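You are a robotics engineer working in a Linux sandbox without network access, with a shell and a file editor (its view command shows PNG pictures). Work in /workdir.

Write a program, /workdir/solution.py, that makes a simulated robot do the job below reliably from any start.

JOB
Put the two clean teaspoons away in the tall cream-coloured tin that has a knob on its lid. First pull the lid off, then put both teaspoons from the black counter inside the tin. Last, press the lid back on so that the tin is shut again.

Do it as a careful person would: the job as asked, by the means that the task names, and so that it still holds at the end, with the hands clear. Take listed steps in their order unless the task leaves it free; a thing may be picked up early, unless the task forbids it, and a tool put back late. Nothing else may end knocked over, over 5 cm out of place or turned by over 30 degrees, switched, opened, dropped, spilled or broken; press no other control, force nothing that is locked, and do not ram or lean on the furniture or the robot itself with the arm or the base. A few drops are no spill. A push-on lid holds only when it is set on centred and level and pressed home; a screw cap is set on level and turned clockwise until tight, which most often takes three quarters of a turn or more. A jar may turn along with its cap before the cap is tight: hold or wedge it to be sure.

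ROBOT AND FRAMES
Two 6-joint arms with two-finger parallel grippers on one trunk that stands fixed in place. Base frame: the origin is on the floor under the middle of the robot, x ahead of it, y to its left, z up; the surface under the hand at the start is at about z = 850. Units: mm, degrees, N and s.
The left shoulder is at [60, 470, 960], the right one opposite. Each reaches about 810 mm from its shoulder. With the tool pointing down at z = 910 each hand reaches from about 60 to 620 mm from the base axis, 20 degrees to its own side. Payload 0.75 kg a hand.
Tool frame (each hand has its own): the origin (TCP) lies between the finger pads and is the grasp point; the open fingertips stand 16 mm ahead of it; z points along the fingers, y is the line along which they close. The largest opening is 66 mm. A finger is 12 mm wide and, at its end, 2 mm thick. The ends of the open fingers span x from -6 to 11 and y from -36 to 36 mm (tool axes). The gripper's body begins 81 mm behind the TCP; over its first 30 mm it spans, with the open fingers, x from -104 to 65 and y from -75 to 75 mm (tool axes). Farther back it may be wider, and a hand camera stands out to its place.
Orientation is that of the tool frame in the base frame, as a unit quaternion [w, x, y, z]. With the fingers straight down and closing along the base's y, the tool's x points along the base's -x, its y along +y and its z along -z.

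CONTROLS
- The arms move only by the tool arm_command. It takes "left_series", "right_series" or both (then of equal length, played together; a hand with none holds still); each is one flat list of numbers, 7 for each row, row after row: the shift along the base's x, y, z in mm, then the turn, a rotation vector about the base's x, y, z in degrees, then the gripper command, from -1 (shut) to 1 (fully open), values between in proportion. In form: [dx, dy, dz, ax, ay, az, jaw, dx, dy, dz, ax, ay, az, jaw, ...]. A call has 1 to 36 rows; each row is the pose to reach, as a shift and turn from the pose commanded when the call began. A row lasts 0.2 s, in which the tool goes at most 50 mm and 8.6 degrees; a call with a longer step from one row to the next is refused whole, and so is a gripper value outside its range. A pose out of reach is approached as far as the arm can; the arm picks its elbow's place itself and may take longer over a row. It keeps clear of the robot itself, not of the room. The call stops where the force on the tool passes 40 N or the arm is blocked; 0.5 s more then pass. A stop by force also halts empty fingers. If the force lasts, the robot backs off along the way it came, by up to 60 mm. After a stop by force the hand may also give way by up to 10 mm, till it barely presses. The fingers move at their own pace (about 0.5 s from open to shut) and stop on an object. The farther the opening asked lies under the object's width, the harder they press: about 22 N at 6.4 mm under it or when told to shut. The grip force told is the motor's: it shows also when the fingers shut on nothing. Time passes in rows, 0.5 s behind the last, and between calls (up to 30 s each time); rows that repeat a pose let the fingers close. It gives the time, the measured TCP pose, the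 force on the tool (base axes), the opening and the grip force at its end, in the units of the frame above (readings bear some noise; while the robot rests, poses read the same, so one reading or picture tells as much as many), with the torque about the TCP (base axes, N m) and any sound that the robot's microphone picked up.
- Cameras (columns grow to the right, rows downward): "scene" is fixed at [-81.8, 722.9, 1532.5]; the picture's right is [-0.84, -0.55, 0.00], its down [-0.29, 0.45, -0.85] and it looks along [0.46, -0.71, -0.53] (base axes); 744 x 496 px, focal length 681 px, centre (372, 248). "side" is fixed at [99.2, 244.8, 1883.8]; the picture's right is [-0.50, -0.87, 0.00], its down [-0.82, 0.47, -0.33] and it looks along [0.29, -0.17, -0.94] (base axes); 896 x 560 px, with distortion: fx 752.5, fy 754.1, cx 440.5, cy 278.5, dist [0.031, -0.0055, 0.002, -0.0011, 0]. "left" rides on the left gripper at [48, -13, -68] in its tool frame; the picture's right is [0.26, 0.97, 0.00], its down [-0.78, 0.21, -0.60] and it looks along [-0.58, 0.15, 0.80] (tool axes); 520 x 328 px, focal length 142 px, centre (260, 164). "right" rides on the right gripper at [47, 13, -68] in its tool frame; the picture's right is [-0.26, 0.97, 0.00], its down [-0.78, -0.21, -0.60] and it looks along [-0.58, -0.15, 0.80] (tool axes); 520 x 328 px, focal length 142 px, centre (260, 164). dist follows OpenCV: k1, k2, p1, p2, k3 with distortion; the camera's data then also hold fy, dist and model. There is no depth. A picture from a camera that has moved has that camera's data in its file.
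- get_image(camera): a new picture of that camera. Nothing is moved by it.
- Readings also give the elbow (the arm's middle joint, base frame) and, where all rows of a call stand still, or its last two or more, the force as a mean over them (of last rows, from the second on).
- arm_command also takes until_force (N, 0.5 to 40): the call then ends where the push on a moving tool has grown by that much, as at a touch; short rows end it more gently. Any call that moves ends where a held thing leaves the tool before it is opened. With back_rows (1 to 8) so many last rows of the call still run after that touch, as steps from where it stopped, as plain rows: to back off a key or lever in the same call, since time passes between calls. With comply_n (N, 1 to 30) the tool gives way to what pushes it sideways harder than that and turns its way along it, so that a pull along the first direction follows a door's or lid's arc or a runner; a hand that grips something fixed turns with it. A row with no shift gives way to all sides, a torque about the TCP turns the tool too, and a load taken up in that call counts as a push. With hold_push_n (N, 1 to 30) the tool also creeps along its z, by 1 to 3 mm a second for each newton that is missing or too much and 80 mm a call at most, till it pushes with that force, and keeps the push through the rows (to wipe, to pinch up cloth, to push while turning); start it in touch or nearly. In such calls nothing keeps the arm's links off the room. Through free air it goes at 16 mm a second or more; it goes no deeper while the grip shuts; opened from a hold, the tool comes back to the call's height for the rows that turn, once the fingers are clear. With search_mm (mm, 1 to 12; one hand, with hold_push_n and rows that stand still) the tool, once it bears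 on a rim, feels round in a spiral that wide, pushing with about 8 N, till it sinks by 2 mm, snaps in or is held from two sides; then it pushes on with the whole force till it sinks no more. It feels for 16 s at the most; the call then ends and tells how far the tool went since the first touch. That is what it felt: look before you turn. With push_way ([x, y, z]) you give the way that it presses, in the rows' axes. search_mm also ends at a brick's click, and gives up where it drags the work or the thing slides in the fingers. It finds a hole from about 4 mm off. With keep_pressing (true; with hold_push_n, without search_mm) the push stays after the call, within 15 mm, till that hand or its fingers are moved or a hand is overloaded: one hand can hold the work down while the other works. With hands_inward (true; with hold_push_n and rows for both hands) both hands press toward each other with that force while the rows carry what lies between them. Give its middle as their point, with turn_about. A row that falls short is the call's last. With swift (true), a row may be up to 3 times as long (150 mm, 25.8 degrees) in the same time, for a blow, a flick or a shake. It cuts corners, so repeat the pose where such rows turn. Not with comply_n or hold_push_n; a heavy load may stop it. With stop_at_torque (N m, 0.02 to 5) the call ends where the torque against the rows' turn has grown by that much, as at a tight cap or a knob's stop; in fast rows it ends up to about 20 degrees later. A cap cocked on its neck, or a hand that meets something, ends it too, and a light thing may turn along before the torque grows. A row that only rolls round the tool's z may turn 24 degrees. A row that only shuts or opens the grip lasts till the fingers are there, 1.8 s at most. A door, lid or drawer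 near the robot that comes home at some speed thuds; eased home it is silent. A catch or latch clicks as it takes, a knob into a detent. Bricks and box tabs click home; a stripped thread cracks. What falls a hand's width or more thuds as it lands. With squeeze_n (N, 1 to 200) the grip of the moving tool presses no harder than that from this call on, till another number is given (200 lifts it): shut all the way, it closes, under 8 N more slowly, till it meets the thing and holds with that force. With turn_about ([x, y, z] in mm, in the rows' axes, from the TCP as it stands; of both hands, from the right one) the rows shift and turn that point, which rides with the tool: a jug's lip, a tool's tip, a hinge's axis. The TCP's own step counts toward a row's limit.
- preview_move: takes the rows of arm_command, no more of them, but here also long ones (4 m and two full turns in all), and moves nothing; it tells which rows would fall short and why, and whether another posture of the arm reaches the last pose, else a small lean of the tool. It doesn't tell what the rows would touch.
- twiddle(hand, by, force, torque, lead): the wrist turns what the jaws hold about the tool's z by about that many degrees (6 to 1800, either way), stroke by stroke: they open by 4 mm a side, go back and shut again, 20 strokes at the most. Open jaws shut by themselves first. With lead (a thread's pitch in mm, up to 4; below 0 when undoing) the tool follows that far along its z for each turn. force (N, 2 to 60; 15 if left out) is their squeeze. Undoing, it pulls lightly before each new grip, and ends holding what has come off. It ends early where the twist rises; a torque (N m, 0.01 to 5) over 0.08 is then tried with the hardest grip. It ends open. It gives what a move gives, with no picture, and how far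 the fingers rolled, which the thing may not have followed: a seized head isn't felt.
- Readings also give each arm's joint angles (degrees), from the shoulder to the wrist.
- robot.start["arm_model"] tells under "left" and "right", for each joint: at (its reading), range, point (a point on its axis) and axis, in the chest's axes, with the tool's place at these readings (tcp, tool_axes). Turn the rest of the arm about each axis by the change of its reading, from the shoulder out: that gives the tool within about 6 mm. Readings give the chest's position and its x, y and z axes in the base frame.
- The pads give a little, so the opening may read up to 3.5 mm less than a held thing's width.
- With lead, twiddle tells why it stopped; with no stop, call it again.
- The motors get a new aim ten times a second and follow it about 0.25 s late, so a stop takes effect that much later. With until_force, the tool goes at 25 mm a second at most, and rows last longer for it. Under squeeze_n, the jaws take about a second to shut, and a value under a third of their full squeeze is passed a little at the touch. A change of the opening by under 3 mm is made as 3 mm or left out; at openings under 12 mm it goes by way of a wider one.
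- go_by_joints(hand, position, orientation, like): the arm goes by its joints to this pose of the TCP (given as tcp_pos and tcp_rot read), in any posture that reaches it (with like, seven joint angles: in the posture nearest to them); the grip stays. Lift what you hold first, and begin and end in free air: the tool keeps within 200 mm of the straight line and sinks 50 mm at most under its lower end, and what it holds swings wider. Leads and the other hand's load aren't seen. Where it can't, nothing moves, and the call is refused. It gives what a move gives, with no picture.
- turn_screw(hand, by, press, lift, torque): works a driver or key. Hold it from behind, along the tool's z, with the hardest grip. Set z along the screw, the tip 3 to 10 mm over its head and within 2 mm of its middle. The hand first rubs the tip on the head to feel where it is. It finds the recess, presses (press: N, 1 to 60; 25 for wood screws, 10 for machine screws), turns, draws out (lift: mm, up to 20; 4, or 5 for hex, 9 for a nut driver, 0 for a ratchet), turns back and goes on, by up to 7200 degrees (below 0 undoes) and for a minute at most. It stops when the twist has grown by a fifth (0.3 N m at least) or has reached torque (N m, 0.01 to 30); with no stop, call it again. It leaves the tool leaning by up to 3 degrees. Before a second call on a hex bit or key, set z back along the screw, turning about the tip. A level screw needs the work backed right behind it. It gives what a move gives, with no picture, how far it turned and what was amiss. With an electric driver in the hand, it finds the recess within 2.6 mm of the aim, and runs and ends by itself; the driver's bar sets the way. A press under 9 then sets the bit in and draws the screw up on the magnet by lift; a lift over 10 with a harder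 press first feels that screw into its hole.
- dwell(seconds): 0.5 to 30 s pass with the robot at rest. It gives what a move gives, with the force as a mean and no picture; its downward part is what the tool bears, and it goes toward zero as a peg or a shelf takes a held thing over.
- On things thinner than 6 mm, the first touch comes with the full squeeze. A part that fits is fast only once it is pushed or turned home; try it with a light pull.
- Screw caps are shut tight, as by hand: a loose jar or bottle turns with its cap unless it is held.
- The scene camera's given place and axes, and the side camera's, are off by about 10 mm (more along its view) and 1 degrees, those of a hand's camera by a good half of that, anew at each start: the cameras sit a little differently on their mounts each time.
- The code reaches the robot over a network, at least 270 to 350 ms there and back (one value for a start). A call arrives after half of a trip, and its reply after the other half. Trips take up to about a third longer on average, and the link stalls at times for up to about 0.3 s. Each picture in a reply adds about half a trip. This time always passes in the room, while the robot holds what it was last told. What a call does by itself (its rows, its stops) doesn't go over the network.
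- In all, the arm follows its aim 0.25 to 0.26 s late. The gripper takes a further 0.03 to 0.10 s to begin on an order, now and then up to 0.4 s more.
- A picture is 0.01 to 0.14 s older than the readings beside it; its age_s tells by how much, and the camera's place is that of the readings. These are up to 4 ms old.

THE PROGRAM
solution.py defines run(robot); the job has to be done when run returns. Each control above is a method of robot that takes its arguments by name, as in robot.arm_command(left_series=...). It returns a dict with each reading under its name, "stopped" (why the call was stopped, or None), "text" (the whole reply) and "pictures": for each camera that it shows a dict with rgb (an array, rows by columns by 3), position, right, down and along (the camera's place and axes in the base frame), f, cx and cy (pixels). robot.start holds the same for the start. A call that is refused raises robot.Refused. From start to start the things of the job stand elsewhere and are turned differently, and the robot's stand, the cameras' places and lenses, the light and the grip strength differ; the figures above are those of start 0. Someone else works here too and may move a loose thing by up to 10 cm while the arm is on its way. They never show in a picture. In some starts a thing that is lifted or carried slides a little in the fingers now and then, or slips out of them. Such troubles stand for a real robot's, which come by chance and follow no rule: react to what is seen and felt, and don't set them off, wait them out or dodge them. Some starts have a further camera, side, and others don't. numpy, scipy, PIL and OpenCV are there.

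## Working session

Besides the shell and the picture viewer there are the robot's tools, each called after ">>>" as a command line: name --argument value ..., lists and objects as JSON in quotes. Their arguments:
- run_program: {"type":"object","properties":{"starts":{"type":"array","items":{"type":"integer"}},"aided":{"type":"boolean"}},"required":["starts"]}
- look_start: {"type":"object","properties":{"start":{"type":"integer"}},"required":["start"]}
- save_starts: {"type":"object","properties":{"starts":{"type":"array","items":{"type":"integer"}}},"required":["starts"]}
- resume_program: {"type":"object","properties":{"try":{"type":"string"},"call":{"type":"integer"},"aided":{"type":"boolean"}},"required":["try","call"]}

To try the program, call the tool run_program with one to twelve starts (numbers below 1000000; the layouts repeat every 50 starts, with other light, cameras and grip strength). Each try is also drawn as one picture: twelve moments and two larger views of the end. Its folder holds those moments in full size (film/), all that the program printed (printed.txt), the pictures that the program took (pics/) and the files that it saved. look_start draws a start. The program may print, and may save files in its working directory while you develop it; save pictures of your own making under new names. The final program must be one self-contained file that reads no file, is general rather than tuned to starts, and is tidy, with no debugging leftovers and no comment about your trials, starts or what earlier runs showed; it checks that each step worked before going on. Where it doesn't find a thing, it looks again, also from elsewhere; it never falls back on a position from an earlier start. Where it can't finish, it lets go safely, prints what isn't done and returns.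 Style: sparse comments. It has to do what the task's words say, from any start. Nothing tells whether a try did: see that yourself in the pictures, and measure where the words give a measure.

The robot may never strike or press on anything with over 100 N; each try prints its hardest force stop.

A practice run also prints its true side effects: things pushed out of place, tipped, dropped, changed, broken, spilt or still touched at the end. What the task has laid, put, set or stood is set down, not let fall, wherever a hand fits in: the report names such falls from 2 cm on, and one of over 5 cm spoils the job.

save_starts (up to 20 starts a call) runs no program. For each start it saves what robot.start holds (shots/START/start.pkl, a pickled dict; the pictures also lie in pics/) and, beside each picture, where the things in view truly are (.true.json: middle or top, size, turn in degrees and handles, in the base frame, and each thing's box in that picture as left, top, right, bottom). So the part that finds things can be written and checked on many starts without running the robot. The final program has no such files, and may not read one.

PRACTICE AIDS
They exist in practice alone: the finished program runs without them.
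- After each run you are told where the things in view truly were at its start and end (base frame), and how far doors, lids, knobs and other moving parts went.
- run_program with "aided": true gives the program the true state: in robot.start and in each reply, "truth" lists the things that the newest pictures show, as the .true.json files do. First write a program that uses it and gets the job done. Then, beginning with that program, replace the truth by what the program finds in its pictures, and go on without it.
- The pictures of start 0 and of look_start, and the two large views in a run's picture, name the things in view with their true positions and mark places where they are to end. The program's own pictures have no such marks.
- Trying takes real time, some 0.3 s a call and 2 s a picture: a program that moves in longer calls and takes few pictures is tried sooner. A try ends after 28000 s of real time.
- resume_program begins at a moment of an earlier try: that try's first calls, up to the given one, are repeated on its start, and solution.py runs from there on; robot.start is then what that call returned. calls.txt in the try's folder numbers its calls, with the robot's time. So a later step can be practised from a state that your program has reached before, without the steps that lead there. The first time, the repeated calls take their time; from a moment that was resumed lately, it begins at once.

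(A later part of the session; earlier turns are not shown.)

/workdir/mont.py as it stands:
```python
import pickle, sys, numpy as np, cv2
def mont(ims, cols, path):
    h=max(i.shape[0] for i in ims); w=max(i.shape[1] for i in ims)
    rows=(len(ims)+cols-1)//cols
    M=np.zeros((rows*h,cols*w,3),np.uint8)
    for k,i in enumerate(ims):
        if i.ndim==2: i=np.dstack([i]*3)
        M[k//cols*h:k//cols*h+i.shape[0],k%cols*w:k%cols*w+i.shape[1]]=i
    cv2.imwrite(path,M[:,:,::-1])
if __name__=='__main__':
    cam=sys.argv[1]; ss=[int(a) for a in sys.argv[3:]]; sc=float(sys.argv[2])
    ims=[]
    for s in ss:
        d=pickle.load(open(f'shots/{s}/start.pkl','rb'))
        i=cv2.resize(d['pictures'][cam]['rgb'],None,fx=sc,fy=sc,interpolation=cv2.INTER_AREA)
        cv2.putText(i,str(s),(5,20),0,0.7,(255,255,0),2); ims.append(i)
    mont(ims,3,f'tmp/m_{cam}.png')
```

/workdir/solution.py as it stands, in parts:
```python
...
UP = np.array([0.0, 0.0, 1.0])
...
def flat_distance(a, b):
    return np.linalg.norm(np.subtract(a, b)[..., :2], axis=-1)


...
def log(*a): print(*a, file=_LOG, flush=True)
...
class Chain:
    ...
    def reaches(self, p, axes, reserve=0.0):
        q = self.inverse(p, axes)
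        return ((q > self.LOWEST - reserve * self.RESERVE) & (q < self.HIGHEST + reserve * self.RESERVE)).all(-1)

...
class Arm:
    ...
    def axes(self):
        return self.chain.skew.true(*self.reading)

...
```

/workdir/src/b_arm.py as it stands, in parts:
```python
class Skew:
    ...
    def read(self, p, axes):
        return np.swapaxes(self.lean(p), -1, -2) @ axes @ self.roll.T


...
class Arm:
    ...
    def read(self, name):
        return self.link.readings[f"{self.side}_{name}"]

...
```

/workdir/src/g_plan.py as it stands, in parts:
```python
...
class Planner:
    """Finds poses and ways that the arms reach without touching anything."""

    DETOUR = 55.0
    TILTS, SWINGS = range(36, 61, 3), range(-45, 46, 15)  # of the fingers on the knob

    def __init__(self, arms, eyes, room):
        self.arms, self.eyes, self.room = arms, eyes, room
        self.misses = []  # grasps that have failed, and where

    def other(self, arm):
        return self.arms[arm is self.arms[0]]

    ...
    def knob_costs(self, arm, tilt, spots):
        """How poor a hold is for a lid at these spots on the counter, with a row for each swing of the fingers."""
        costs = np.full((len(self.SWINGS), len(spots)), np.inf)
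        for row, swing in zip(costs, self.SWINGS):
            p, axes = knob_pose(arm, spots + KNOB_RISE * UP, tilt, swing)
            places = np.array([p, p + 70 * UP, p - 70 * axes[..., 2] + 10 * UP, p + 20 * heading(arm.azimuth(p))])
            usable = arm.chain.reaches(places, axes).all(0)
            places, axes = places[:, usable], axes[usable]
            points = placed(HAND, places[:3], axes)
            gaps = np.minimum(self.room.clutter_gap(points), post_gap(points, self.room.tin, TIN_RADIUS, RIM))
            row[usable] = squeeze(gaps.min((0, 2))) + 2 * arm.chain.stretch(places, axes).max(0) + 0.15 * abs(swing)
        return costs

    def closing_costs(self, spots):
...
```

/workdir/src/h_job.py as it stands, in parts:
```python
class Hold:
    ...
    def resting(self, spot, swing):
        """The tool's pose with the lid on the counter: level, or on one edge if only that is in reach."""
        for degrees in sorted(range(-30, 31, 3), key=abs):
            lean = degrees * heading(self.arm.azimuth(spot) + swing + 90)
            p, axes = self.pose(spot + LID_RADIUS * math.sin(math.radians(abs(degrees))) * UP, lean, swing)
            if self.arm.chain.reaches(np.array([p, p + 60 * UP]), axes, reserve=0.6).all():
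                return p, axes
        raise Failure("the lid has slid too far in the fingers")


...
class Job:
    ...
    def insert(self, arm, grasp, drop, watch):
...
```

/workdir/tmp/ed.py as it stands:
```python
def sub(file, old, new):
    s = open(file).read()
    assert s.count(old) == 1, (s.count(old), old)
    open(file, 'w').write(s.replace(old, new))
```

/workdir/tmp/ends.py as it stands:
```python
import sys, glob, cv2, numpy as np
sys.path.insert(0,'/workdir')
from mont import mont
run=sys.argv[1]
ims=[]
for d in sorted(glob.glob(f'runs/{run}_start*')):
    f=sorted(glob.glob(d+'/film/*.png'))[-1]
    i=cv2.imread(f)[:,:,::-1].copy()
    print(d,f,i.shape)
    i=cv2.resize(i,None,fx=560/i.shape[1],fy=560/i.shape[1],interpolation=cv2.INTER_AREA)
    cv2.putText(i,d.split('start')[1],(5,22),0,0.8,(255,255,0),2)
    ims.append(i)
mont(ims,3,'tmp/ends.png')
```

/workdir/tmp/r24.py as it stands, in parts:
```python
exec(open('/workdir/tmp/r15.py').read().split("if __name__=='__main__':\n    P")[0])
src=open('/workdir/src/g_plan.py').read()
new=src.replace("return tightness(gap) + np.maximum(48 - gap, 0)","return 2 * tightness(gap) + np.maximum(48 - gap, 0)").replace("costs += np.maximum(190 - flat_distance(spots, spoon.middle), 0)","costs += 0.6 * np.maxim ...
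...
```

```bash
cd /workdir; grep -n -A34 'hook 180' runs/046_start1013/dbg.txt | sed 's/  */ /g' | cut -c1-170; echo -----;  grep -n -B6 -A4 'thud' runs/046_start1016/dbg.txt | sed 's/  */ /g' | cut -c1-170; echo; grep -n -B3 -A12 'carry' runs/046_start1014/dbg.txt | head -40 | sed 's/  */ /g' | cut -c1-170
```

```text
209: hook 180
210-[171] l move t=337.8 p=[ 606.6 128.5 1059.1] err=[-0.5 -0.9 -3.6] tilt=60.1 F=[19.7, -13.4, 1.0] w=18.9 e=[0.11, 2.9, -0.12, -0.03, 0.55, 0.13]
211-[172] l move t=339.0 p=[ 608.6 130.6 1050.7] err=[ 1.5 1.2 -2. ] tilt=60.4 F=[1.7, -2.2, 6.1] w=18.9 e=[-0.04, 0.53, -0.22, -0.54, 0.46, 0.53]
212-[173] l move t=340.2 p=[ 607.4 129.5 1049.5] err=[ 0.3 0.1 -3.2] tilt=60.4 F=[16.8, -8.9, -0.2] w=18.9 e=[0.13, 3.0, 0.02, 0.15, 0.2, -0.28]
213-[174] l move t=341.5 p=[ 607.5 129.2 1051.9] err=[ 0.4 -0.2 -0.8] tilt=60.2 F=[0.7, 0.1, -10.0] w=18.9 e=[0.11, 3.1, 0.59, 0.32, 0.21, 0.13]
214-[175] l move t=343.1 p=[ 606.9 129.1 1040.7] err=[-0.2 -0.3 0. ] tilt=60.3 F=[3.1, -1.2, 6.2] w=18.9 e=[0.03, 0.46, -0.32, 0.88, 0.95, -0.78]
215-[176] l move t=345.2 p=[ 620. 121.5 1039.9] err=[-1.6 1. -0.8] tilt=60.5 F=[-17.4, 12.0, -3.4] w=18.9 e=[-0.09, 0.1, 1.44, -0.1, -0.4, -0.04]
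216-[177] l move t=347.2 p=[ 631.7 114.4 1029.4] err=[-0.6 0.6 -0.7] tilt=48.4 F=[-23.0, 12.8, -7.1] w=18.9 e=[-0.21, 0.38, 0.93, 0.22, -0.0, -0.49]
217-[178] l move t=348.7 p=[ 626.5 116.9 1032. ] err=[-0.7 -0.1 2.9] tilt=48.9 F=[24.9, -16.3, 3.0] w=18.9 e=[-0.18, 2.91, 0.14, 0.35, 0.24, -0.31]
218-[179] l move t=350.3 p=[ 628.2 116.7 1026.5] err=[ 1. -0.3 3.4] tilt=48.8 F=[3.3, -2.2, 8.8] w=18.9 e=[-0.07, 0.51, -0.7, 0.08, 0.78, -0.2]
219-[180] l move t=351.7 p=[ 630. 117.2 1024.4] err=[2.8 0.2 5.3] tilt=49.5 F=[15.5, -8.2, 12.9] w=18.1 e=[0.16, 0.45, -0.61, 0.28, 0.07, -0.44]
220-[181] l move t=353.4 p=[ 630.2 116.4 1024.5] err=[ 3. -0.6 9.4] tilt=50.2 F=[6.9, -4.8, 10.4] w=18.1 e=[0.18, 0.16, -0.52, 0.59, -0.45, 0.03]
221-[182] l move t=355.2 p=[ 629.6 117.1 1024. ] err=[ 2.4 0.1 12.9] tilt=50.2 F=[11.2, -5.3, 12.6] w=18.1 e=[0.32, -0.16, -0.64, -0.15, -0.64, 1.1]
222-[183] l move t=356.9 p=[ 629.3 116.8 1023.9] err=[ 1.9 -0.5 10.8] tilt=49.8 F=[-9.8, 7.5, 1.4] w=18.1 e=[0.12, 0.1, -0.04, -0.04, -0.1, 0.26]
223-[184] l move t=358.6 p=[ 629.4 117.3 1024. ] err=[ 2.2 0.3 10.9] tilt=49.9 F=[2.3, -2.0, 11.1] w=18.1 e=[-0.1, -0.01, -0.7, 0.84, 0.24, -0.68]
224-[185] l move t=360.2 p=[ 628.5 117.9 1023.9] err=[ 1.6 1.2 10.8] tilt=50.0 F=[-16.6, 8.8, 0.0] w=18.1 e=[0.04, -0.28, 0.69, 0.01, -0.71, 0.05]
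225-[186] l move t=362.1 p=[ 629. 116.5 1023.7] err=[ 1.8 -0.5 12.6] tilt=50.5 F=[13.3, -7.9, 14.0] w=18.1 e=[0.12, -0.32, -0.17, -0.04, -0.62, 0.42]
226-[187] l move t=364.1 p=[ 628.9 116.5 1023.5] err=[ 1.7 -0.5 16.4] tilt=50.5 F=[5.2, -2.2, 10.9] w=18.1 e=[0.08, -0.46, -0.66, 0.72, -0.61, -0.21]
227-[188] l move t=366.4 p=[ 629.5 116.1 1023.3] err=[ 2.3 -0.9 20.2] tilt=51.1 F=[4.5, -2.7, 13.0] w=18.1 e=[0.12, -0.68, -0.66, 0.2, -0.39, 0.27]
228-[189] l move t=369.2 p=[ 626. 117.2 1067.9] err=[-1.2 0.2 -1.2] tilt=48.2 F=[-22.9, 14.7, -8.7] w=18.1 e=[-0.01, 0.35, 1.03, 0.05, 0.05, 0.35]
229- view 54 left [190]
230- = lid [ 621. 119. 1023.4] [ 4. -0.6] 0.68 108 []
231- view 55 right [191]
232- drift [1.1 1.5 0. ] 1.0 1.0 68
233- hook 90
234-[192] l move t=371.8 p=[ 639.8 136.7 1062.8] err=[-0.8 0.2 1.6] tilt=50.6 F=[18.5, -10.1, 0.8] w=18.1 e=[-0.19, 2.98, 0.15, 0.5, 0.36, -0.55]
235-[193] l move t=373.2 p=[ 641.2 136.7 1051.1] err=[ 0.6 0.2 -0.1] tilt=50.4 F=[4.0, -2.1, 6.3] w=18.1 e=[-0.18, 0.59, -0.24, 0.78, 0.58, -0.62]
236-[194] l move t=374.8 p=[ 640.8 136.8 1038.3] err=[ 0.2 0.3 -0.9] tilt=50.4 F=[4.7, -2.7, 6.4] w=18.1 e=[-0.19, 0.64, -0.09, 0.86, 0.49, -0.57]
237-[195] l move t=376.9 p=[ 631.9 123.8 1039.3] err=[0.3 1.8 0.1] tilt=51.0 F=[27.1, -12.1, 3.4] w=18.1 e=[0.3, 2.84, 0.39, 0.39, 0.09, -0.4]
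238-[196] l move t=378.9 p=[ 627.2 112.7 1027.2] err=[ 2.1 1.2 -1.8] tilt=50.4 F=[5.5, -1.4, 6.1] w=18.1 e=[0.21, 0.8, -0.15, 0.26, 0.18, -0.25]
239-[197] l move t=380.3 p=[ 627.1 115.3 1026. ] err=[-1.2 -1.3 -2. ] tilt=50.0 F=[15.6, -11.1, -2.6] w=18.1 e=[-0.28, 3.19, -0.05, 0.32, -0.03, -0.51]
240-[198] l move t=381.8 p=[ 629.1 116.4 1024.1] err=[ 0.8 -0.2 2.1] tilt=50.8 F=[3.1, -3.0, 7.2] w=17.8 e=[-0.18, 0.44, -0.07, -0.24, 0.02, -0.51]
241-[199] l move t=383.2 p=[ 629.9 115.8 1023.2] err=[ 1.6 -0.8 5.2] tilt=51.3 F=[11.0, -8.3, 11.5] w=17.8 e=[-0.03, 0.37, -0.28, -0.22, -0.23, -0.43]
242- !! snap None
243-[200] l move t=384.8 p=[ 629.6 116.1 1022.8] err=[ 1.3 -0.5 8.8] tilt=51.6 F=[3.6, -2.4, 8.2] w=17.8 e=[0.15, 0.07, -0.32, -0.34, -0.76, -0.09]
-----
154-[130] r travel t=253.9 p=[ 586.7 62. 1086.4] err=[-0.3 0.1 -3.3] tilt=73.3 F=[-21.6, -22.6, -5.8] w=5.8 e=[-0.06, 0.46, 0.86, -0.3, 0.7, 0.58]
155- view 39 left [131]
156- drift [ 2.5 -3.5 0. ] 1.0 1.0 56
157-[132] r move t=255.5 p=[ 590.8 58.7 1082. ] err=[ 1.3 0.2 -7.7] tilt=73.3 F=[12.7, 13.9, -2.5] w=5.8 e=[0.1, 3.22, 0.1, 0.09, 0.42, -0.09]
158-[133] r move t=256.7 p=[ 590. 57.7 1088.8] err=[ 0.5 -0.8 -0.9] tilt=73.9 F=[29.2, 26.0, 5.0] w=5.8 e=[-0.18, 2.94, 0.24, 0.34, 0.36, -0.51]
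159-[134] r move t=259.1 p=[ 590. 58.8 1028.3] err=[0.5 0.3 0.6] tilt=74.0 F=[6.4, 2.6, 5.1] w=5.8 e=[-0.11, 0.56, -0.3, -1.1, 0.59, 1.18]
160: !! thud None
161-[135] r grip t=260.5 p=[ 590. 58.6 1026.8] err=None tilt=74.2 F=[3.7, 2.5, 5.2] w=22.0 e=[-0.07, 0.54, 0.14, -1.18, -0.05, 1.28]
162-[136] r move t=262.4 p=[ 590.6 59.5 1083.8] err=[ 1.1 1. -5.9] tilt=73.9 F=[-22.1, -18.9, -7.3] w=22.0 e=[0.16, 0.92, 1.0, 0.04, -0.49, -0.08]
163-[137] r grip t=264.0 p=[ 590.4 59.7 1087.9] err=None tilt=73.9 F=[-24.8, -20.9, -7.3] w=65.5 e=[0.17, 1.03, -0.0, -0.11, 0.41, 0.29]
164-[138] r travel t=266.0 p=[ 527.4 -33. 1057.1] err=[0.1 0.6 1.6] tilt=44.4 F=[20.7, 17.8, 5.1] w=65.5 e=[0.26, 2.54, 0.26, -0.3, -0.52, 0.16]

44-[45] r travel t=95.4 p=[ 436.8 -145.7 1073.2] err=[-1.1 -1.7 0.6] tilt=35.5 F=[-10.6, -9.8, -6.0] w=65.6 e=[-0.15, 0.1, 0.64, -0.2, 1.02, 0.23]
45- view 13 right [46]
46- = tea [491.7 -79.2 988.4] [0.8 0.9] 0.95 188 []
47:carry right [ 656. -200. 850.] 48 0 20.395219448488433
48-[47] l travel t=102.7 p=[ 398.4 42.2 1131.9] err=[-1.3 1.4 1.1] tilt=35.7 F=[-9.9, 14.7, -8.4] w=65.9 e=[0.22, -0.09, 0.97, 0.01, 0.53, -0.03]
49- view 14 left [48]
50- = tea [500.5 -73.9 979.5] [ 0.2 -0.5] 0.99 149 []
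51- view 15 left [49]
52-[50] r travel t=105.1 p=[ 436.7 -153.8 1073.2] err=[ 0.8 -1.5 0.6] tilt=36.0 F=[12.9, 13.3, 5.9] w=65.6 e=[-0.05, 2.06, -0.32, 0.02, 0.56, -0.27]
53- view 16 right [51]
54- = tea [491.1 -78.4 988.2] [0.8 0.9] 0.95 183 []
55-[52] r travel t=107.5 p=[ 452.5 -113. 1069. ] err=[-0.5 -0. -2.6] tilt=47.7 F=[2.7, 1.2, 7.3] w=65.6 e=[-0.25, 0.28, -0.09, 0.56, 0.45, -0.73]
56- view 17 right [53]
57- = lid [490.6 -77.9 975.1] [0.5 0.7] 0.69 186 []
58-[54] r move t=109.7 p=[ 473.5 -91.4 1035.4] err=[-1.4 0.7 -2.4] tilt=47.7 F=[-11.8, -11.8, -3.2] w=65.6 e=[-0.0, 0.35, 0.83, -0.15, 0.61, 0.0]
59- view 18 right [55]
--
175-[146] r travel t=309.6 p=[ 582.1 -251.2 993. ] err=[-0.9 0.7 -3.5] tilt=35.8 F=[-16.9, -6.1, -2.1] w=65.9 e=[0.23, 0.34, 1.22, -0.02, -0.06, -0.02]
176- view 44 right [147]
177- = lid [ 658.8 -199.8 852.9] [-0.1 -0.1] 0.94 144 []
178:carry right [ 658.8 -199.8 850. ] 48 0 0.0
179-[148] l travel t=314.7 p=[ 399.3 38.6 1130. ] err=[-1.2 -2.1 -0.8] tilt=36.3 F=[-11.3, 14.2, -10.3] w=65.9 e=[0.07, 0.26, 0.84, 0.1, 0.08, -0.2]
180- view 45 left [149]
181- = tea [502.5 -76.9 978.7] [ 0.4 -0.7] 0.99 108 []
182- view 46 left [150]
183-[151] r travel t=318.2 p=[ 435.9 -152.8 1073.3] err=[-0.9 -0.5 0.7] tilt=36.0 F=[12.1, 10.7, 2.5] w=65.9 e=[-0.02, 1.78, 0.17, -0.39, -0.22, 0.34]
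184- view 47 right [152]
185- = tea [494.2 -79.7 987.8] [0.2 0.7] 1.0 145 []
186-[153] r travel t=320.7 p=[ 442.2 -127.6 1056. ] err=[ 0.4 -0.8 0. ] tilt=47.9 F=[11.8, 11.7, 2.4] w=65.9 e=[-0.27, 1.84, 0.07, 0.46, 0.25, -0.69]
187- view 48 right [154]
188- = tea [491.2 -78.4 988.7] [-0.1 0.3] 1.0 111 []
189-[155] r travel t=323.9 p=[ 613.4 -221.8 952.2] err=[ 1.6 -0.7 1.8] tilt=47.9 F=[4.1, 0.5, 6.3] w=65.9 e=[0.23, 0.35, -0.43, -1.18, 0.74, 1.19]
190- view 49 right [156]
```

```bash
cd /workdir; sed -n '242,262p' runs/046_start1013/dbg.txt | sed 's/  */ /g' | cut -c1-170; grep -n -B4 -A8 'grip.*w=1[789]' runs/046_start1014/dbg.txt | head -24 | sed 's/  */ /g' | cut -c1-170; python3 tmp/ends.py 046 >/dev/null
```

```text
 !! snap None
[200] l move t=384.8 p=[ 629.6 116.1 1022.8] err=[ 1.3 -0.5 8.8] tilt=51.6 F=[3.6, -2.4, 8.2] w=17.8 e=[0.15, 0.07, -0.32, -0.34, -0.76, -0.09]
 !! pop None
[201] l grip t=386.5 p=[ 626.6 115. 1018.8] err=None tilt=50.6 F=[1.0, -1.0, 5.6] w=65.9 e=[-0.08, 0.11, -0.12, -0.34, -0.07, -0.01]
 !! snap None
[202] l move t=388.5 p=[ 592.2 134.4 1071.8] err=[-0.7 0.4 1.3] tilt=50.9 F=[18.7, -11.4, 1.8] w=65.9 e=[0.17, 2.58, 0.24, 0.44, -0.44, -0.14]
[203] l travel t=390.1 p=[ 556.5 176.4 1065.6] err=[-0.5 0.5 1.5] tilt=36.0 F=[14.0, -9.4, 1.1] w=65.9 e=[0.02, 2.63, -0.13, -0.06, 0.02, 0.14]
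 view 56 left [204]
 = tea [627.5 119.1 991.1] [ 1.1 -1. ] 0.95 181 []
[205] l grip t=391.9 p=[ 556. 176.6 1065.8] err=None tilt=36.0 F=[12.8, -8.7, 0.2] w=65.9 e=[0.07, 2.56, -0.09, -0.27, 0.12, 0.26]
[206] l travel t=395.1 p=[ 390.2 471.3 1151.4] err=[0.2 1.3 1.3] tilt=20.4 F=[11.9, -0.3, 7.4] w=65.9 e=[-0.1, 1.5, -0.09, -0.11, -0.34, 0.39]
[207] r grip t=396.4 p=[ 508.5 -22.6 1109.6] err=None tilt=44.1 F=[-1.0, -2.2, -0.1] w=65.5 e=[-0.07, 1.22, 0.12, 0.05, 0.39, -0.05]
[208] r travel t=400.2 p=[ 390. -469.5 1151.4] err=[0. 0.5 1.3] tilt=19.9 F=[13.0, 1.1, 7.8] w=65.5 e=[0.36, 1.74, -0.69, 0.03, 0.15, -0.15]
60- = lid [490.5 -78.7 974.4] [-1.3 -0.2] 0.66 174 []
61-[56] r move t=111.9 p=[ 488.2 -78.4 1017.1] err=[-1.8 0.1 0.2] tilt=48.0 F=[-12.0, -11.3, -2.3] w=65.6 e=[0.25, 0.06, 1.1, -0.34, 0.47, 0.15]
62-[57] r move t=113.2 p=[ 489.1 -77.6 1016.8] err=[-0.9 0.9 -0.1] tilt=48.0 F=[-12.4, -11.9, -2.5] w=65.6 e=[0.24, 0.17, 0.99, 0.13, 0.07, -0.4]
63-[58] r move t=114.5 p=[ 490.6 -78.7 1016.3] err=[ 0.6 -0.2 -0.6] tilt=48.0 F=[-12.7, -11.0, -3.2] w=65.6 e=[0.07, 0.25, 0.97, 0.59, -0.02, -0.43]
64:[59] r grip t=116.2 p=[ 492.3 -78.2 1017.9] err=None tilt=48.1 F=[-4.5, -4.0, 2.4] w=18.9 e=[0.09, 0.44, 0.39, -0.07, 0.33, 0.16]
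65- view 19 right [60]
66- = lid [492.2 -78.5 974.8] [0.7 0.6] 0.65 117 []
67-[61] r move t=119.2 p=[ 492.3 -78.7 1054.3] err=[ 0. -0.5 -1.6] tilt=48.1 F=[-1.0, -0.7, -10.5] w=18.9 e=[0.1, 2.35, 1.36, -0.36, -0.38, 0.44]
68- view 20 left [62]
69- drift [ 2. -2. 0.] 1.0 1.0 53
70- view 21 right [63]
71- = lid [ 492.3 -79. 1011.1] [0.2 0.3] 0.68 117 []
72- tight route -1.6675551247143403 [94.0, 79.0, 51.0, 99.0, 37.0, 88.0, 26.0, 59.0, 60.0]
--
195-[159] r move t=328.3 p=[ 659. -199.8 897. ] err=[ 0.6 -0.7 1. ] tilt=48.2 F=[-19.9, -8.8, 0.1] w=65.9 e=[0.08, 0.54, 0.8, 0.72, -0.42, -0.69]
196-[160] r move t=329.5 p=[ 658. -200.1 895.4] err=[-0.4 -1. -0.6] tilt=47.6 F=[-18.2, -8.3, 0.0] w=65.9 e=[-0.15, 0.55, 0.76, 0.05, 0.1, -0.18]
197-[161] r move t=330.8 p=[ 657.8 -199.4 894. ] err=[-0.6 -0.3 -2. ] tilt=48.0 F=[5.0, 1.2, 3.7] w=65.9 e=[-0.16, 0.6, 0.22, 0.11, -0.04, -0.32]
198-[162] r move t=332.2 p=[ 656.6 -199.3 894.5] err=[-1.8 -0.2 -1.5] tilt=47.6 F=[3.4, 0.7, -6.3] w=65.9 e=[-0.02, 2.34, 1.08, -0.99, 0.13, 0.85]
199:[163] r grip t=333.8 p=[ 657.1 -197.8 898.9] err=None tilt=48.1 F=[4.1, 1.6, -0.3] w=19.4 e=[0.11, 2.05, 0.98, -1.38, -0.0, 1.37]
200- view 51 right [164]
201- = lid [ 657.5 -197.8 854.8] [0.3 0. ] 0.74 119 []
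202-[165] r move t=336.7 p=[ 657.2 -197.9 947.6] err=[ 0.1 -0.1 -6.3] tilt=47.7 F=[-0.2, 0.3, -9.0] w=19.4 e=[0.14, 2.93, 0.99, -0.45, -0.14, 0.59]
203-[166] r travel t=340.2 p=[ 491.4 -78.2 1060.8] err=[ 0.6 0.3 -4. ] tilt=47.7 F=[14.4, 15.1, 3.3] w=19.4 e=[-0.15, 2.46, 0.03, -0.07, 0.24, 0.16]
204- view 52 right [167]
```

View /workdir/runs/046_start1013/film.png

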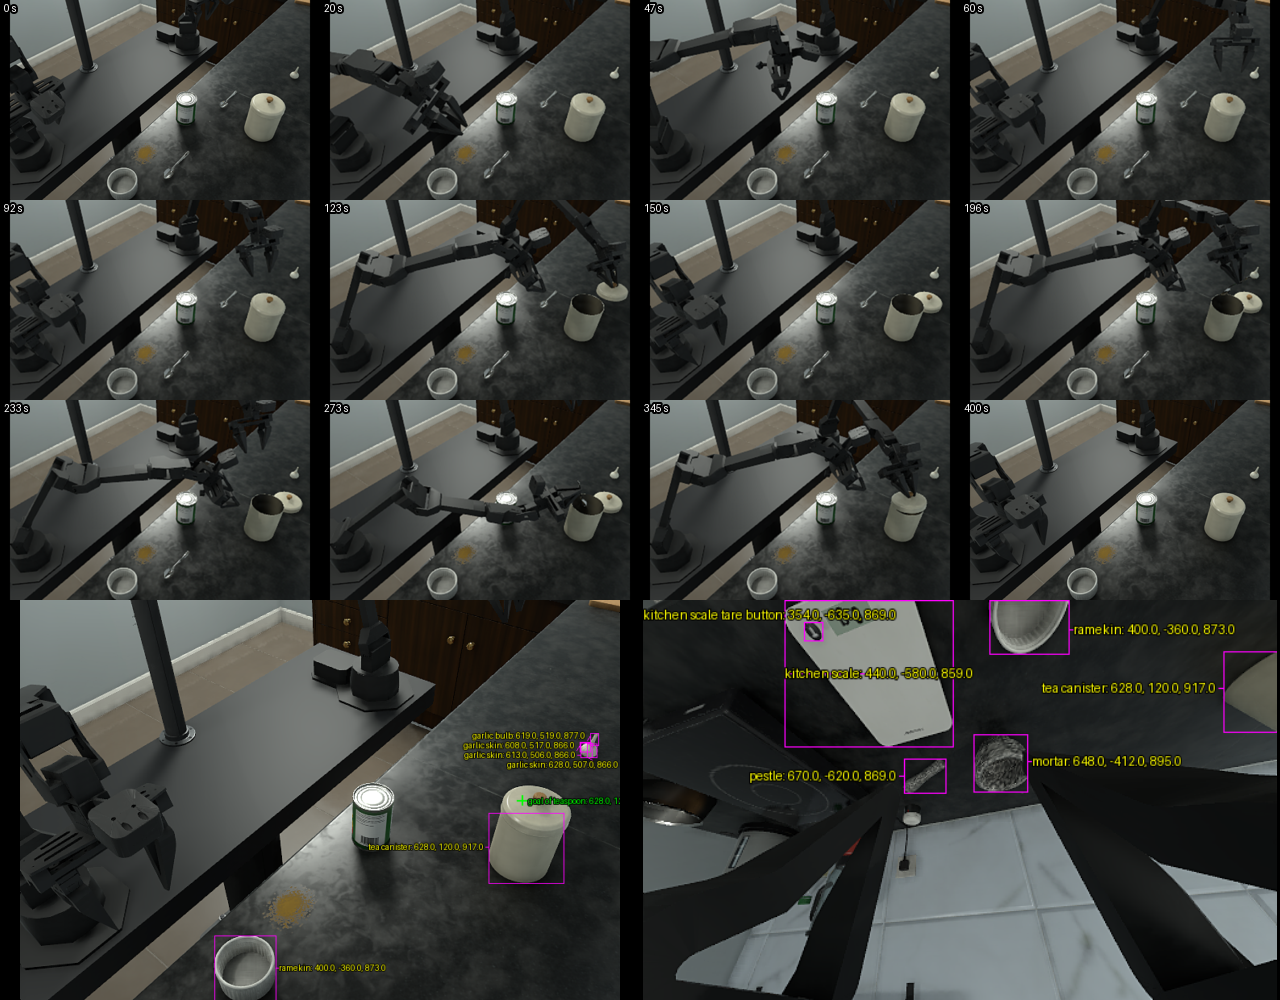

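```bash
cd /workdir; cat > tmp/r28.py <<'E'
import glob,re,collections,numpy as np
C=collections.Counter(); n=0; moved=[]
for d in sorted(glob.glob('runs/0*')):
    r=int(d[5:8])
    if r<34 or not glob.glob(d+'/dbg.txt'): continue
    L=open(d+'/dbg.txt').read().splitlines()
    if not any('hook' in l for l in L): continue
    n+=1
    i=next(k for k,l in enumerate(L) if l.strip().startswith('hook'))
    seq=[]
    for l in L[i:]:
        if l.strip().startswith('hook'): seq.append('h'+l.split()[1])
        elif '!!' in l: seq+=re.findall('pop|snap|thud|left the tool|force on',l)
        elif 'TROUBLE' in l: seq.append('T')
    s=' '.join(seq); C[s]+=1
    if s not in('h180 snap','h90 snap'): print(d,s)
    T=[np.array(l.split('[')[1].split(']')[0].split(),float) for l in L if l.strip().startswith('= tea ')]
    if T and np.linalg.norm(T[0][:2]-T[-1][:2])>40: moved.append((d[5:],T[0][:2].round(),T[-1][:2].round(), round(min(np.hypot(T[-1][0]-60,T[-1][1]-s) for s in (470,-470)))))
print(n,C.most_common(3)); [print(m) for m in moved]
E
python3 tmp/r28.py
```

```text
runs/037_start136 h180 h90 h-90 snap
runs/046_start1013 h180 h90 snap pop snap
runs/046_start1022 h90 force on force on snap
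67 [('h180 snap', 37), ('h90 snap', 27), ('h180 h90 h-90 snap', 1)]
('044_start317', array([646., 158.]), array([580., 157.]), 607)
('046_start1015', array([560.,  15.]), array([616., -59.]), 691)
('046_start1022', array([552.,  35.]), array([592., -38.]), 685)
```

```bash
cd /workdir; cp -r src tmp/src_a; cat tmp/ed.py; python3 - <<'E'
import sys; sys.path.insert(0,'tmp')
from ed import sub
sub('g_plan.py' if False else 'src/g_plan.py',"range(36, 61, 3), range(-45, 46, 15)","range(36, 67, 3), range(-45, 46, 15)")
sub('src/g_plan.py',"""0.15 * abs(swing)
        return costs
""","""0.15 * abs(swing)
        return costs + 8 * max(tilt - 60, 0)  # with flatter fingers the hand comes close to the counter
""")
sub('src/h_job.py',"""            if self.arm.chain.reaches(np.array([p, p + 60 * UP]), axes, reserve=0.6).all():
                return p, axes
""","""            steep = -axes[2, 2] > math.cos(math.radians(Planner.TILTS[-1] + 1))
            if steep and self.arm.chain.reaches(np.array([p, p + 60 * UP]), axes, reserve=0.6).all():
                return p, axes
""")
E
diff -r src tmp/src_a
cat > tmp/x_far.py <<'E'


_holds = Planner.tin_holds
def _tin_holds(self):
    far = max(self.arms, key=lambda arm: flat_distance(arm.shoulder, self.room.tin))
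    holds = _holds(self)
    log("far", far.side, flat_distance(far.shoulder, self.room.tin), [k[1] for k in holds if k[0] is far])
    return {k: v for k, v in holds.items() if k[0] is far}
Planner.tin_holds = _tin_holds
E
./build.sh tmp/x_far.py; python3 -c "import ast;ast.parse(open('solution.py').read())"
```

```text
def sub(file, old, new):
    s = open(file).read()
    assert s.count(old) == 1, (s.count(old), old)
    open(file, 'w').write(s.replace(old, new))
diff -r src/g_plan.py tmp/src_a/g_plan.py
94c94
<     TILTS, SWINGS = range(36, 67, 3), range(-45, 46, 15)  # of the fingers on the knob
---
>     TILTS, SWINGS = range(36, 61, 3), range(-45, 46, 15)  # of the fingers on the knob
192c192
<         return costs + 8 * max(tilt - 60, 0)  # with flatter fingers the hand comes close to the counter
---
>         return costs
diff -r src/h_job.py tmp/src_a/h_job.py
37,38c37
<             steep = -axes[2, 2] > math.cos(math.radians(Planner.TILTS[-1] + 1))
<             if steep and self.arm.chain.reaches(np.array([p, p + 60 * UP]), axes, reserve=0.6).all():
---
>             if self.arm.chain.reaches(np.array([p, p + 60 * UP]), axes, reserve=0.6).all():
```

>>> run_program --starts '[361,381,388,431]' --aided true

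```text
start 361: the program ran to its end; ended at 380 s after 202 calls; force stops 1, the hardest at 40 N; side effects: none; picture: runs/047_start361/film.png
truly, at the start (base frame, mm): tea canister middle [585.0, -50.0, 917.0], turned -168.0 degrees; teaspoon middle [410.0, 150.0, 857.0], turned -90.0 degrees; teaspoon middle [430.0, -240.0, 857.0], turned -90.0 degrees; can of tomatoes middle [330.0, -50.0, 905.0], turned -90.0 degrees; lid middle [585.0, -50.0, 993.0], turned -168.0 degrees; ramekin middle [350.0, -410.0, 873.0], turned -90.0 degrees
truly, at the end (base frame, mm): tea canister middle [580.0, -52.0, 917.0], turned -170.0 degrees; teaspoon middle [583.0, -48.0, 905.0], turned -52.0 degrees; teaspoon middle [580.0, -53.0, 906.0], turned -170.0 degrees; ramekin middle [350.0, -410.0, 873.0], turned -90.0 degrees; garlic bulb middle [569.0, 469.0, 877.0], turned -90.0 degrees; mortar middle [598.0, -462.0, 895.0], turned -90.0 degrees; kitchen scale middle [390.0, -630.0, 859.0], turned -90.0 degrees; garlic skin middle [558.0, 466.0, 866.0], turned -90.0 degrees; garlic skin middle [563.0, 455.0, 866.0], turned -90.0 degrees; garlic skin middle [579.0, 457.0, 866.0], turned -90.0 degrees; garlic skin middle [579.0, 474.0, 866.0], turned -90.0 degrees; kitchen scale tare button middle [304.0, -685.0, 869.0], slid to -0.0 (shut 0.0, open 2.0); pestle middle [620.0, -670.0, 869.0], turned -65.0 degrees
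truly, parts that move: kitchen scale tare button slides from 0 (shut) to 2 (open) mm: -0 at the start, -0 to -0 on the way, -0 at the end

start 381: the program ran to its end; ended at 505 s after 288 calls; force stops 12, the hardest at 40 N; side effects: none; picture: runs/047_start381/film.png
truly, at the start (base frame, mm): tea canister middle [588.0, 57.0, 917.0], turned 110.0 degrees; teaspoon middle [460.0, 200.0, 857.0], turned -90.0 degrees; teaspoon middle [480.0, -190.0, 857.0], turned -90.0 degrees; can of tomatoes middle [380.0, 0.0, 905.0], turned -90.0 degrees; lid middle [588.0, 57.0, 993.0], turned 110.0 degrees; ramekin middle [400.0, -360.0, 873.0], turned -90.0 degrees
truly, at the end (base frame, mm): tea canister middle [587.0, 47.0, 917.0], turned 123.0 degrees; teaspoon middle [590.0, 51.0, 907.0], turned 142.0 degrees; teaspoon middle [583.0, 49.0, 907.0], turned -121.0 degrees; ramekin middle [400.0, -360.0, 873.0], turned -90.0 degrees; kitchen scale middle [440.0, -580.0, 859.0], turned -90.0 degrees; kitchen scale tare button middle [354.0, -635.0, 869.0], slid to -0.0 (shut 0.0, open 2.0); mortar middle [648.0, -412.0, 895.0], turned -90.0 degrees; garlic bulb middle [619.0, 519.0, 877.0], turned -90.0 degrees; garlic skin middle [608.0, 516.0, 866.0], turned -90.0 degrees; garlic skin middle [613.0, 505.0, 866.0], turned -90.0 degrees; garlic skin middle [629.0, 507.0, 866.0], turned -90.0 degrees; pestle middle [670.0, -620.0, 869.0], turned -65.0 degrees
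truly, parts that move: kitchen scale tare button slides from 0 (shut) to 2 (open) mm: -0 at the start, -0 to -0 on the way, -0 at the end
  no snap 192
  trouble: close_tin 210 the right arm was stopped
  no snap 255

start 388: the program ran to its end; ended at 131 s after 64 calls; force stops 0; side effects: none; picture: runs/047_start388/film.png
truly, at the start (base frame, mm): tea canister middle [603.0, 49.0, 917.0], turned -150.0 degrees; teaspoon middle [410.0, 250.0, 857.0], turned -90.0 degrees; teaspoon middle [430.0, -140.0, 857.0], turned -90.0 degrees; can of tomatoes middle [330.0, 50.0, 905.0], turned -90.0 degrees; ramekin middle [350.0, -310.0, 873.0], turned -90.0 degrees; lid middle [603.0, 49.0, 993.0], turned -150.0 degrees
truly, at the end (base frame, mm): tea canister middle [603.0, 49.0, 917.0], turned -150.0 degrees; teaspoon middle [410.0, 250.0, 857.0], turned -90.0 degrees; teaspoon middle [430.0, -140.0, 857.0], turned -90.0 degrees; kitchen scale middle [390.0, -530.0, 859.0], turned -90.0 degrees; kitchen scale tare button middle [304.0, -585.0, 869.0], slid to -0.0 (shut 0.0, open 2.0); ramekin middle [350.0, -310.0, 873.0], turned -90.0 degrees; garlic bulb middle [569.0, 569.0, 877.0], turned -90.0 degrees; garlic skin middle [558.0, 566.0, 866.0], turned -90.0 degrees; garlic skin middle [563.0, 555.0, 866.0], turned -90.0 degrees; mortar middle [598.0, -362.0, 895.0], turned -90.0 degrees; garlic skin middle [579.0, 557.0, 866.0], turned -90.0 degrees; garlic skin middle [579.0, 574.0, 866.0], turned -90.0 degrees; pestle middle [620.0, -570.0, 869.0], turned -65.0 degrees
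truly, parts that move: kitchen scale tare button slides from 0 (shut) to 2 (open) mm: -0 at the start, -0 to -0 on the way, -0 at the end
  trouble: open_tin 46 there is no way to carry the lid
  trouble: open_tin 51 there is no way to carry the lid
  trouble: open_tin 56 there is no way to carry the lid
  trouble: open_tin 61 there is no way to carry the lid
Stopped: there is no way to carry the lid.
Not done: the teaspoons are not both in the tin.

start 431: the program ran to its end; ended at 360 s after 197 calls; force stops 1, the hardest at 40 N; side effects: none; picture: runs/047_start431/film.png
truly, at the start (base frame, mm): tea canister middle [588.0, 57.0, 917.0], turned 110.0 degrees; teaspoon middle [460.0, 200.0, 857.0], turned -90.0 degrees; teaspoon middle [480.0, -190.0, 857.0], turned -90.0 degrees; can of tomatoes middle [380.0, 0.0, 905.0], turned -90.0 degrees; lid middle [588.0, 57.0, 993.0], turned 110.0 degrees; ramekin middle [400.0, -360.0, 873.0], turned -90.0 degrees
truly, at the end (base frame, mm): tea canister middle [589.0, 49.0, 917.0], turned 106.0 degrees; teaspoon middle [593.0, 52.0, 907.0], turned 123.0 degrees; teaspoon middle [589.0, 60.0, 913.0], turned -135.0 degrees; ramekin middle [400.0, -360.0, 873.0], turned -90.0 degrees; kitchen scale middle [440.0, -580.0, 859.0], turned -90.0 degrees; kitchen scale tare button middle [354.0, -635.0, 869.0], slid to -0.0 (shut 0.0, open 2.0); garlic bulb middle [619.0, 519.0, 877.0], turned -90.0 degrees; garlic skin middle [608.0, 516.0, 866.0], turned -90.0 degrees; garlic skin middle [613.0, 505.0, 866.0], turned -90.0 degrees; mortar middle [648.0, -412.0, 895.0], turned -90.0 degrees; garlic skin middle [629.0, 507.0, 866.0], turned -90.0 degrees; pestle middle [670.0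, -620.0, 869.0], turned -65.0 degrees
truly, parts that move: kitchen scale tare button slides from 0 (shut) to 2 (open) mm: -0 at the start, -0 to -0 on the way, -0 at the end
```

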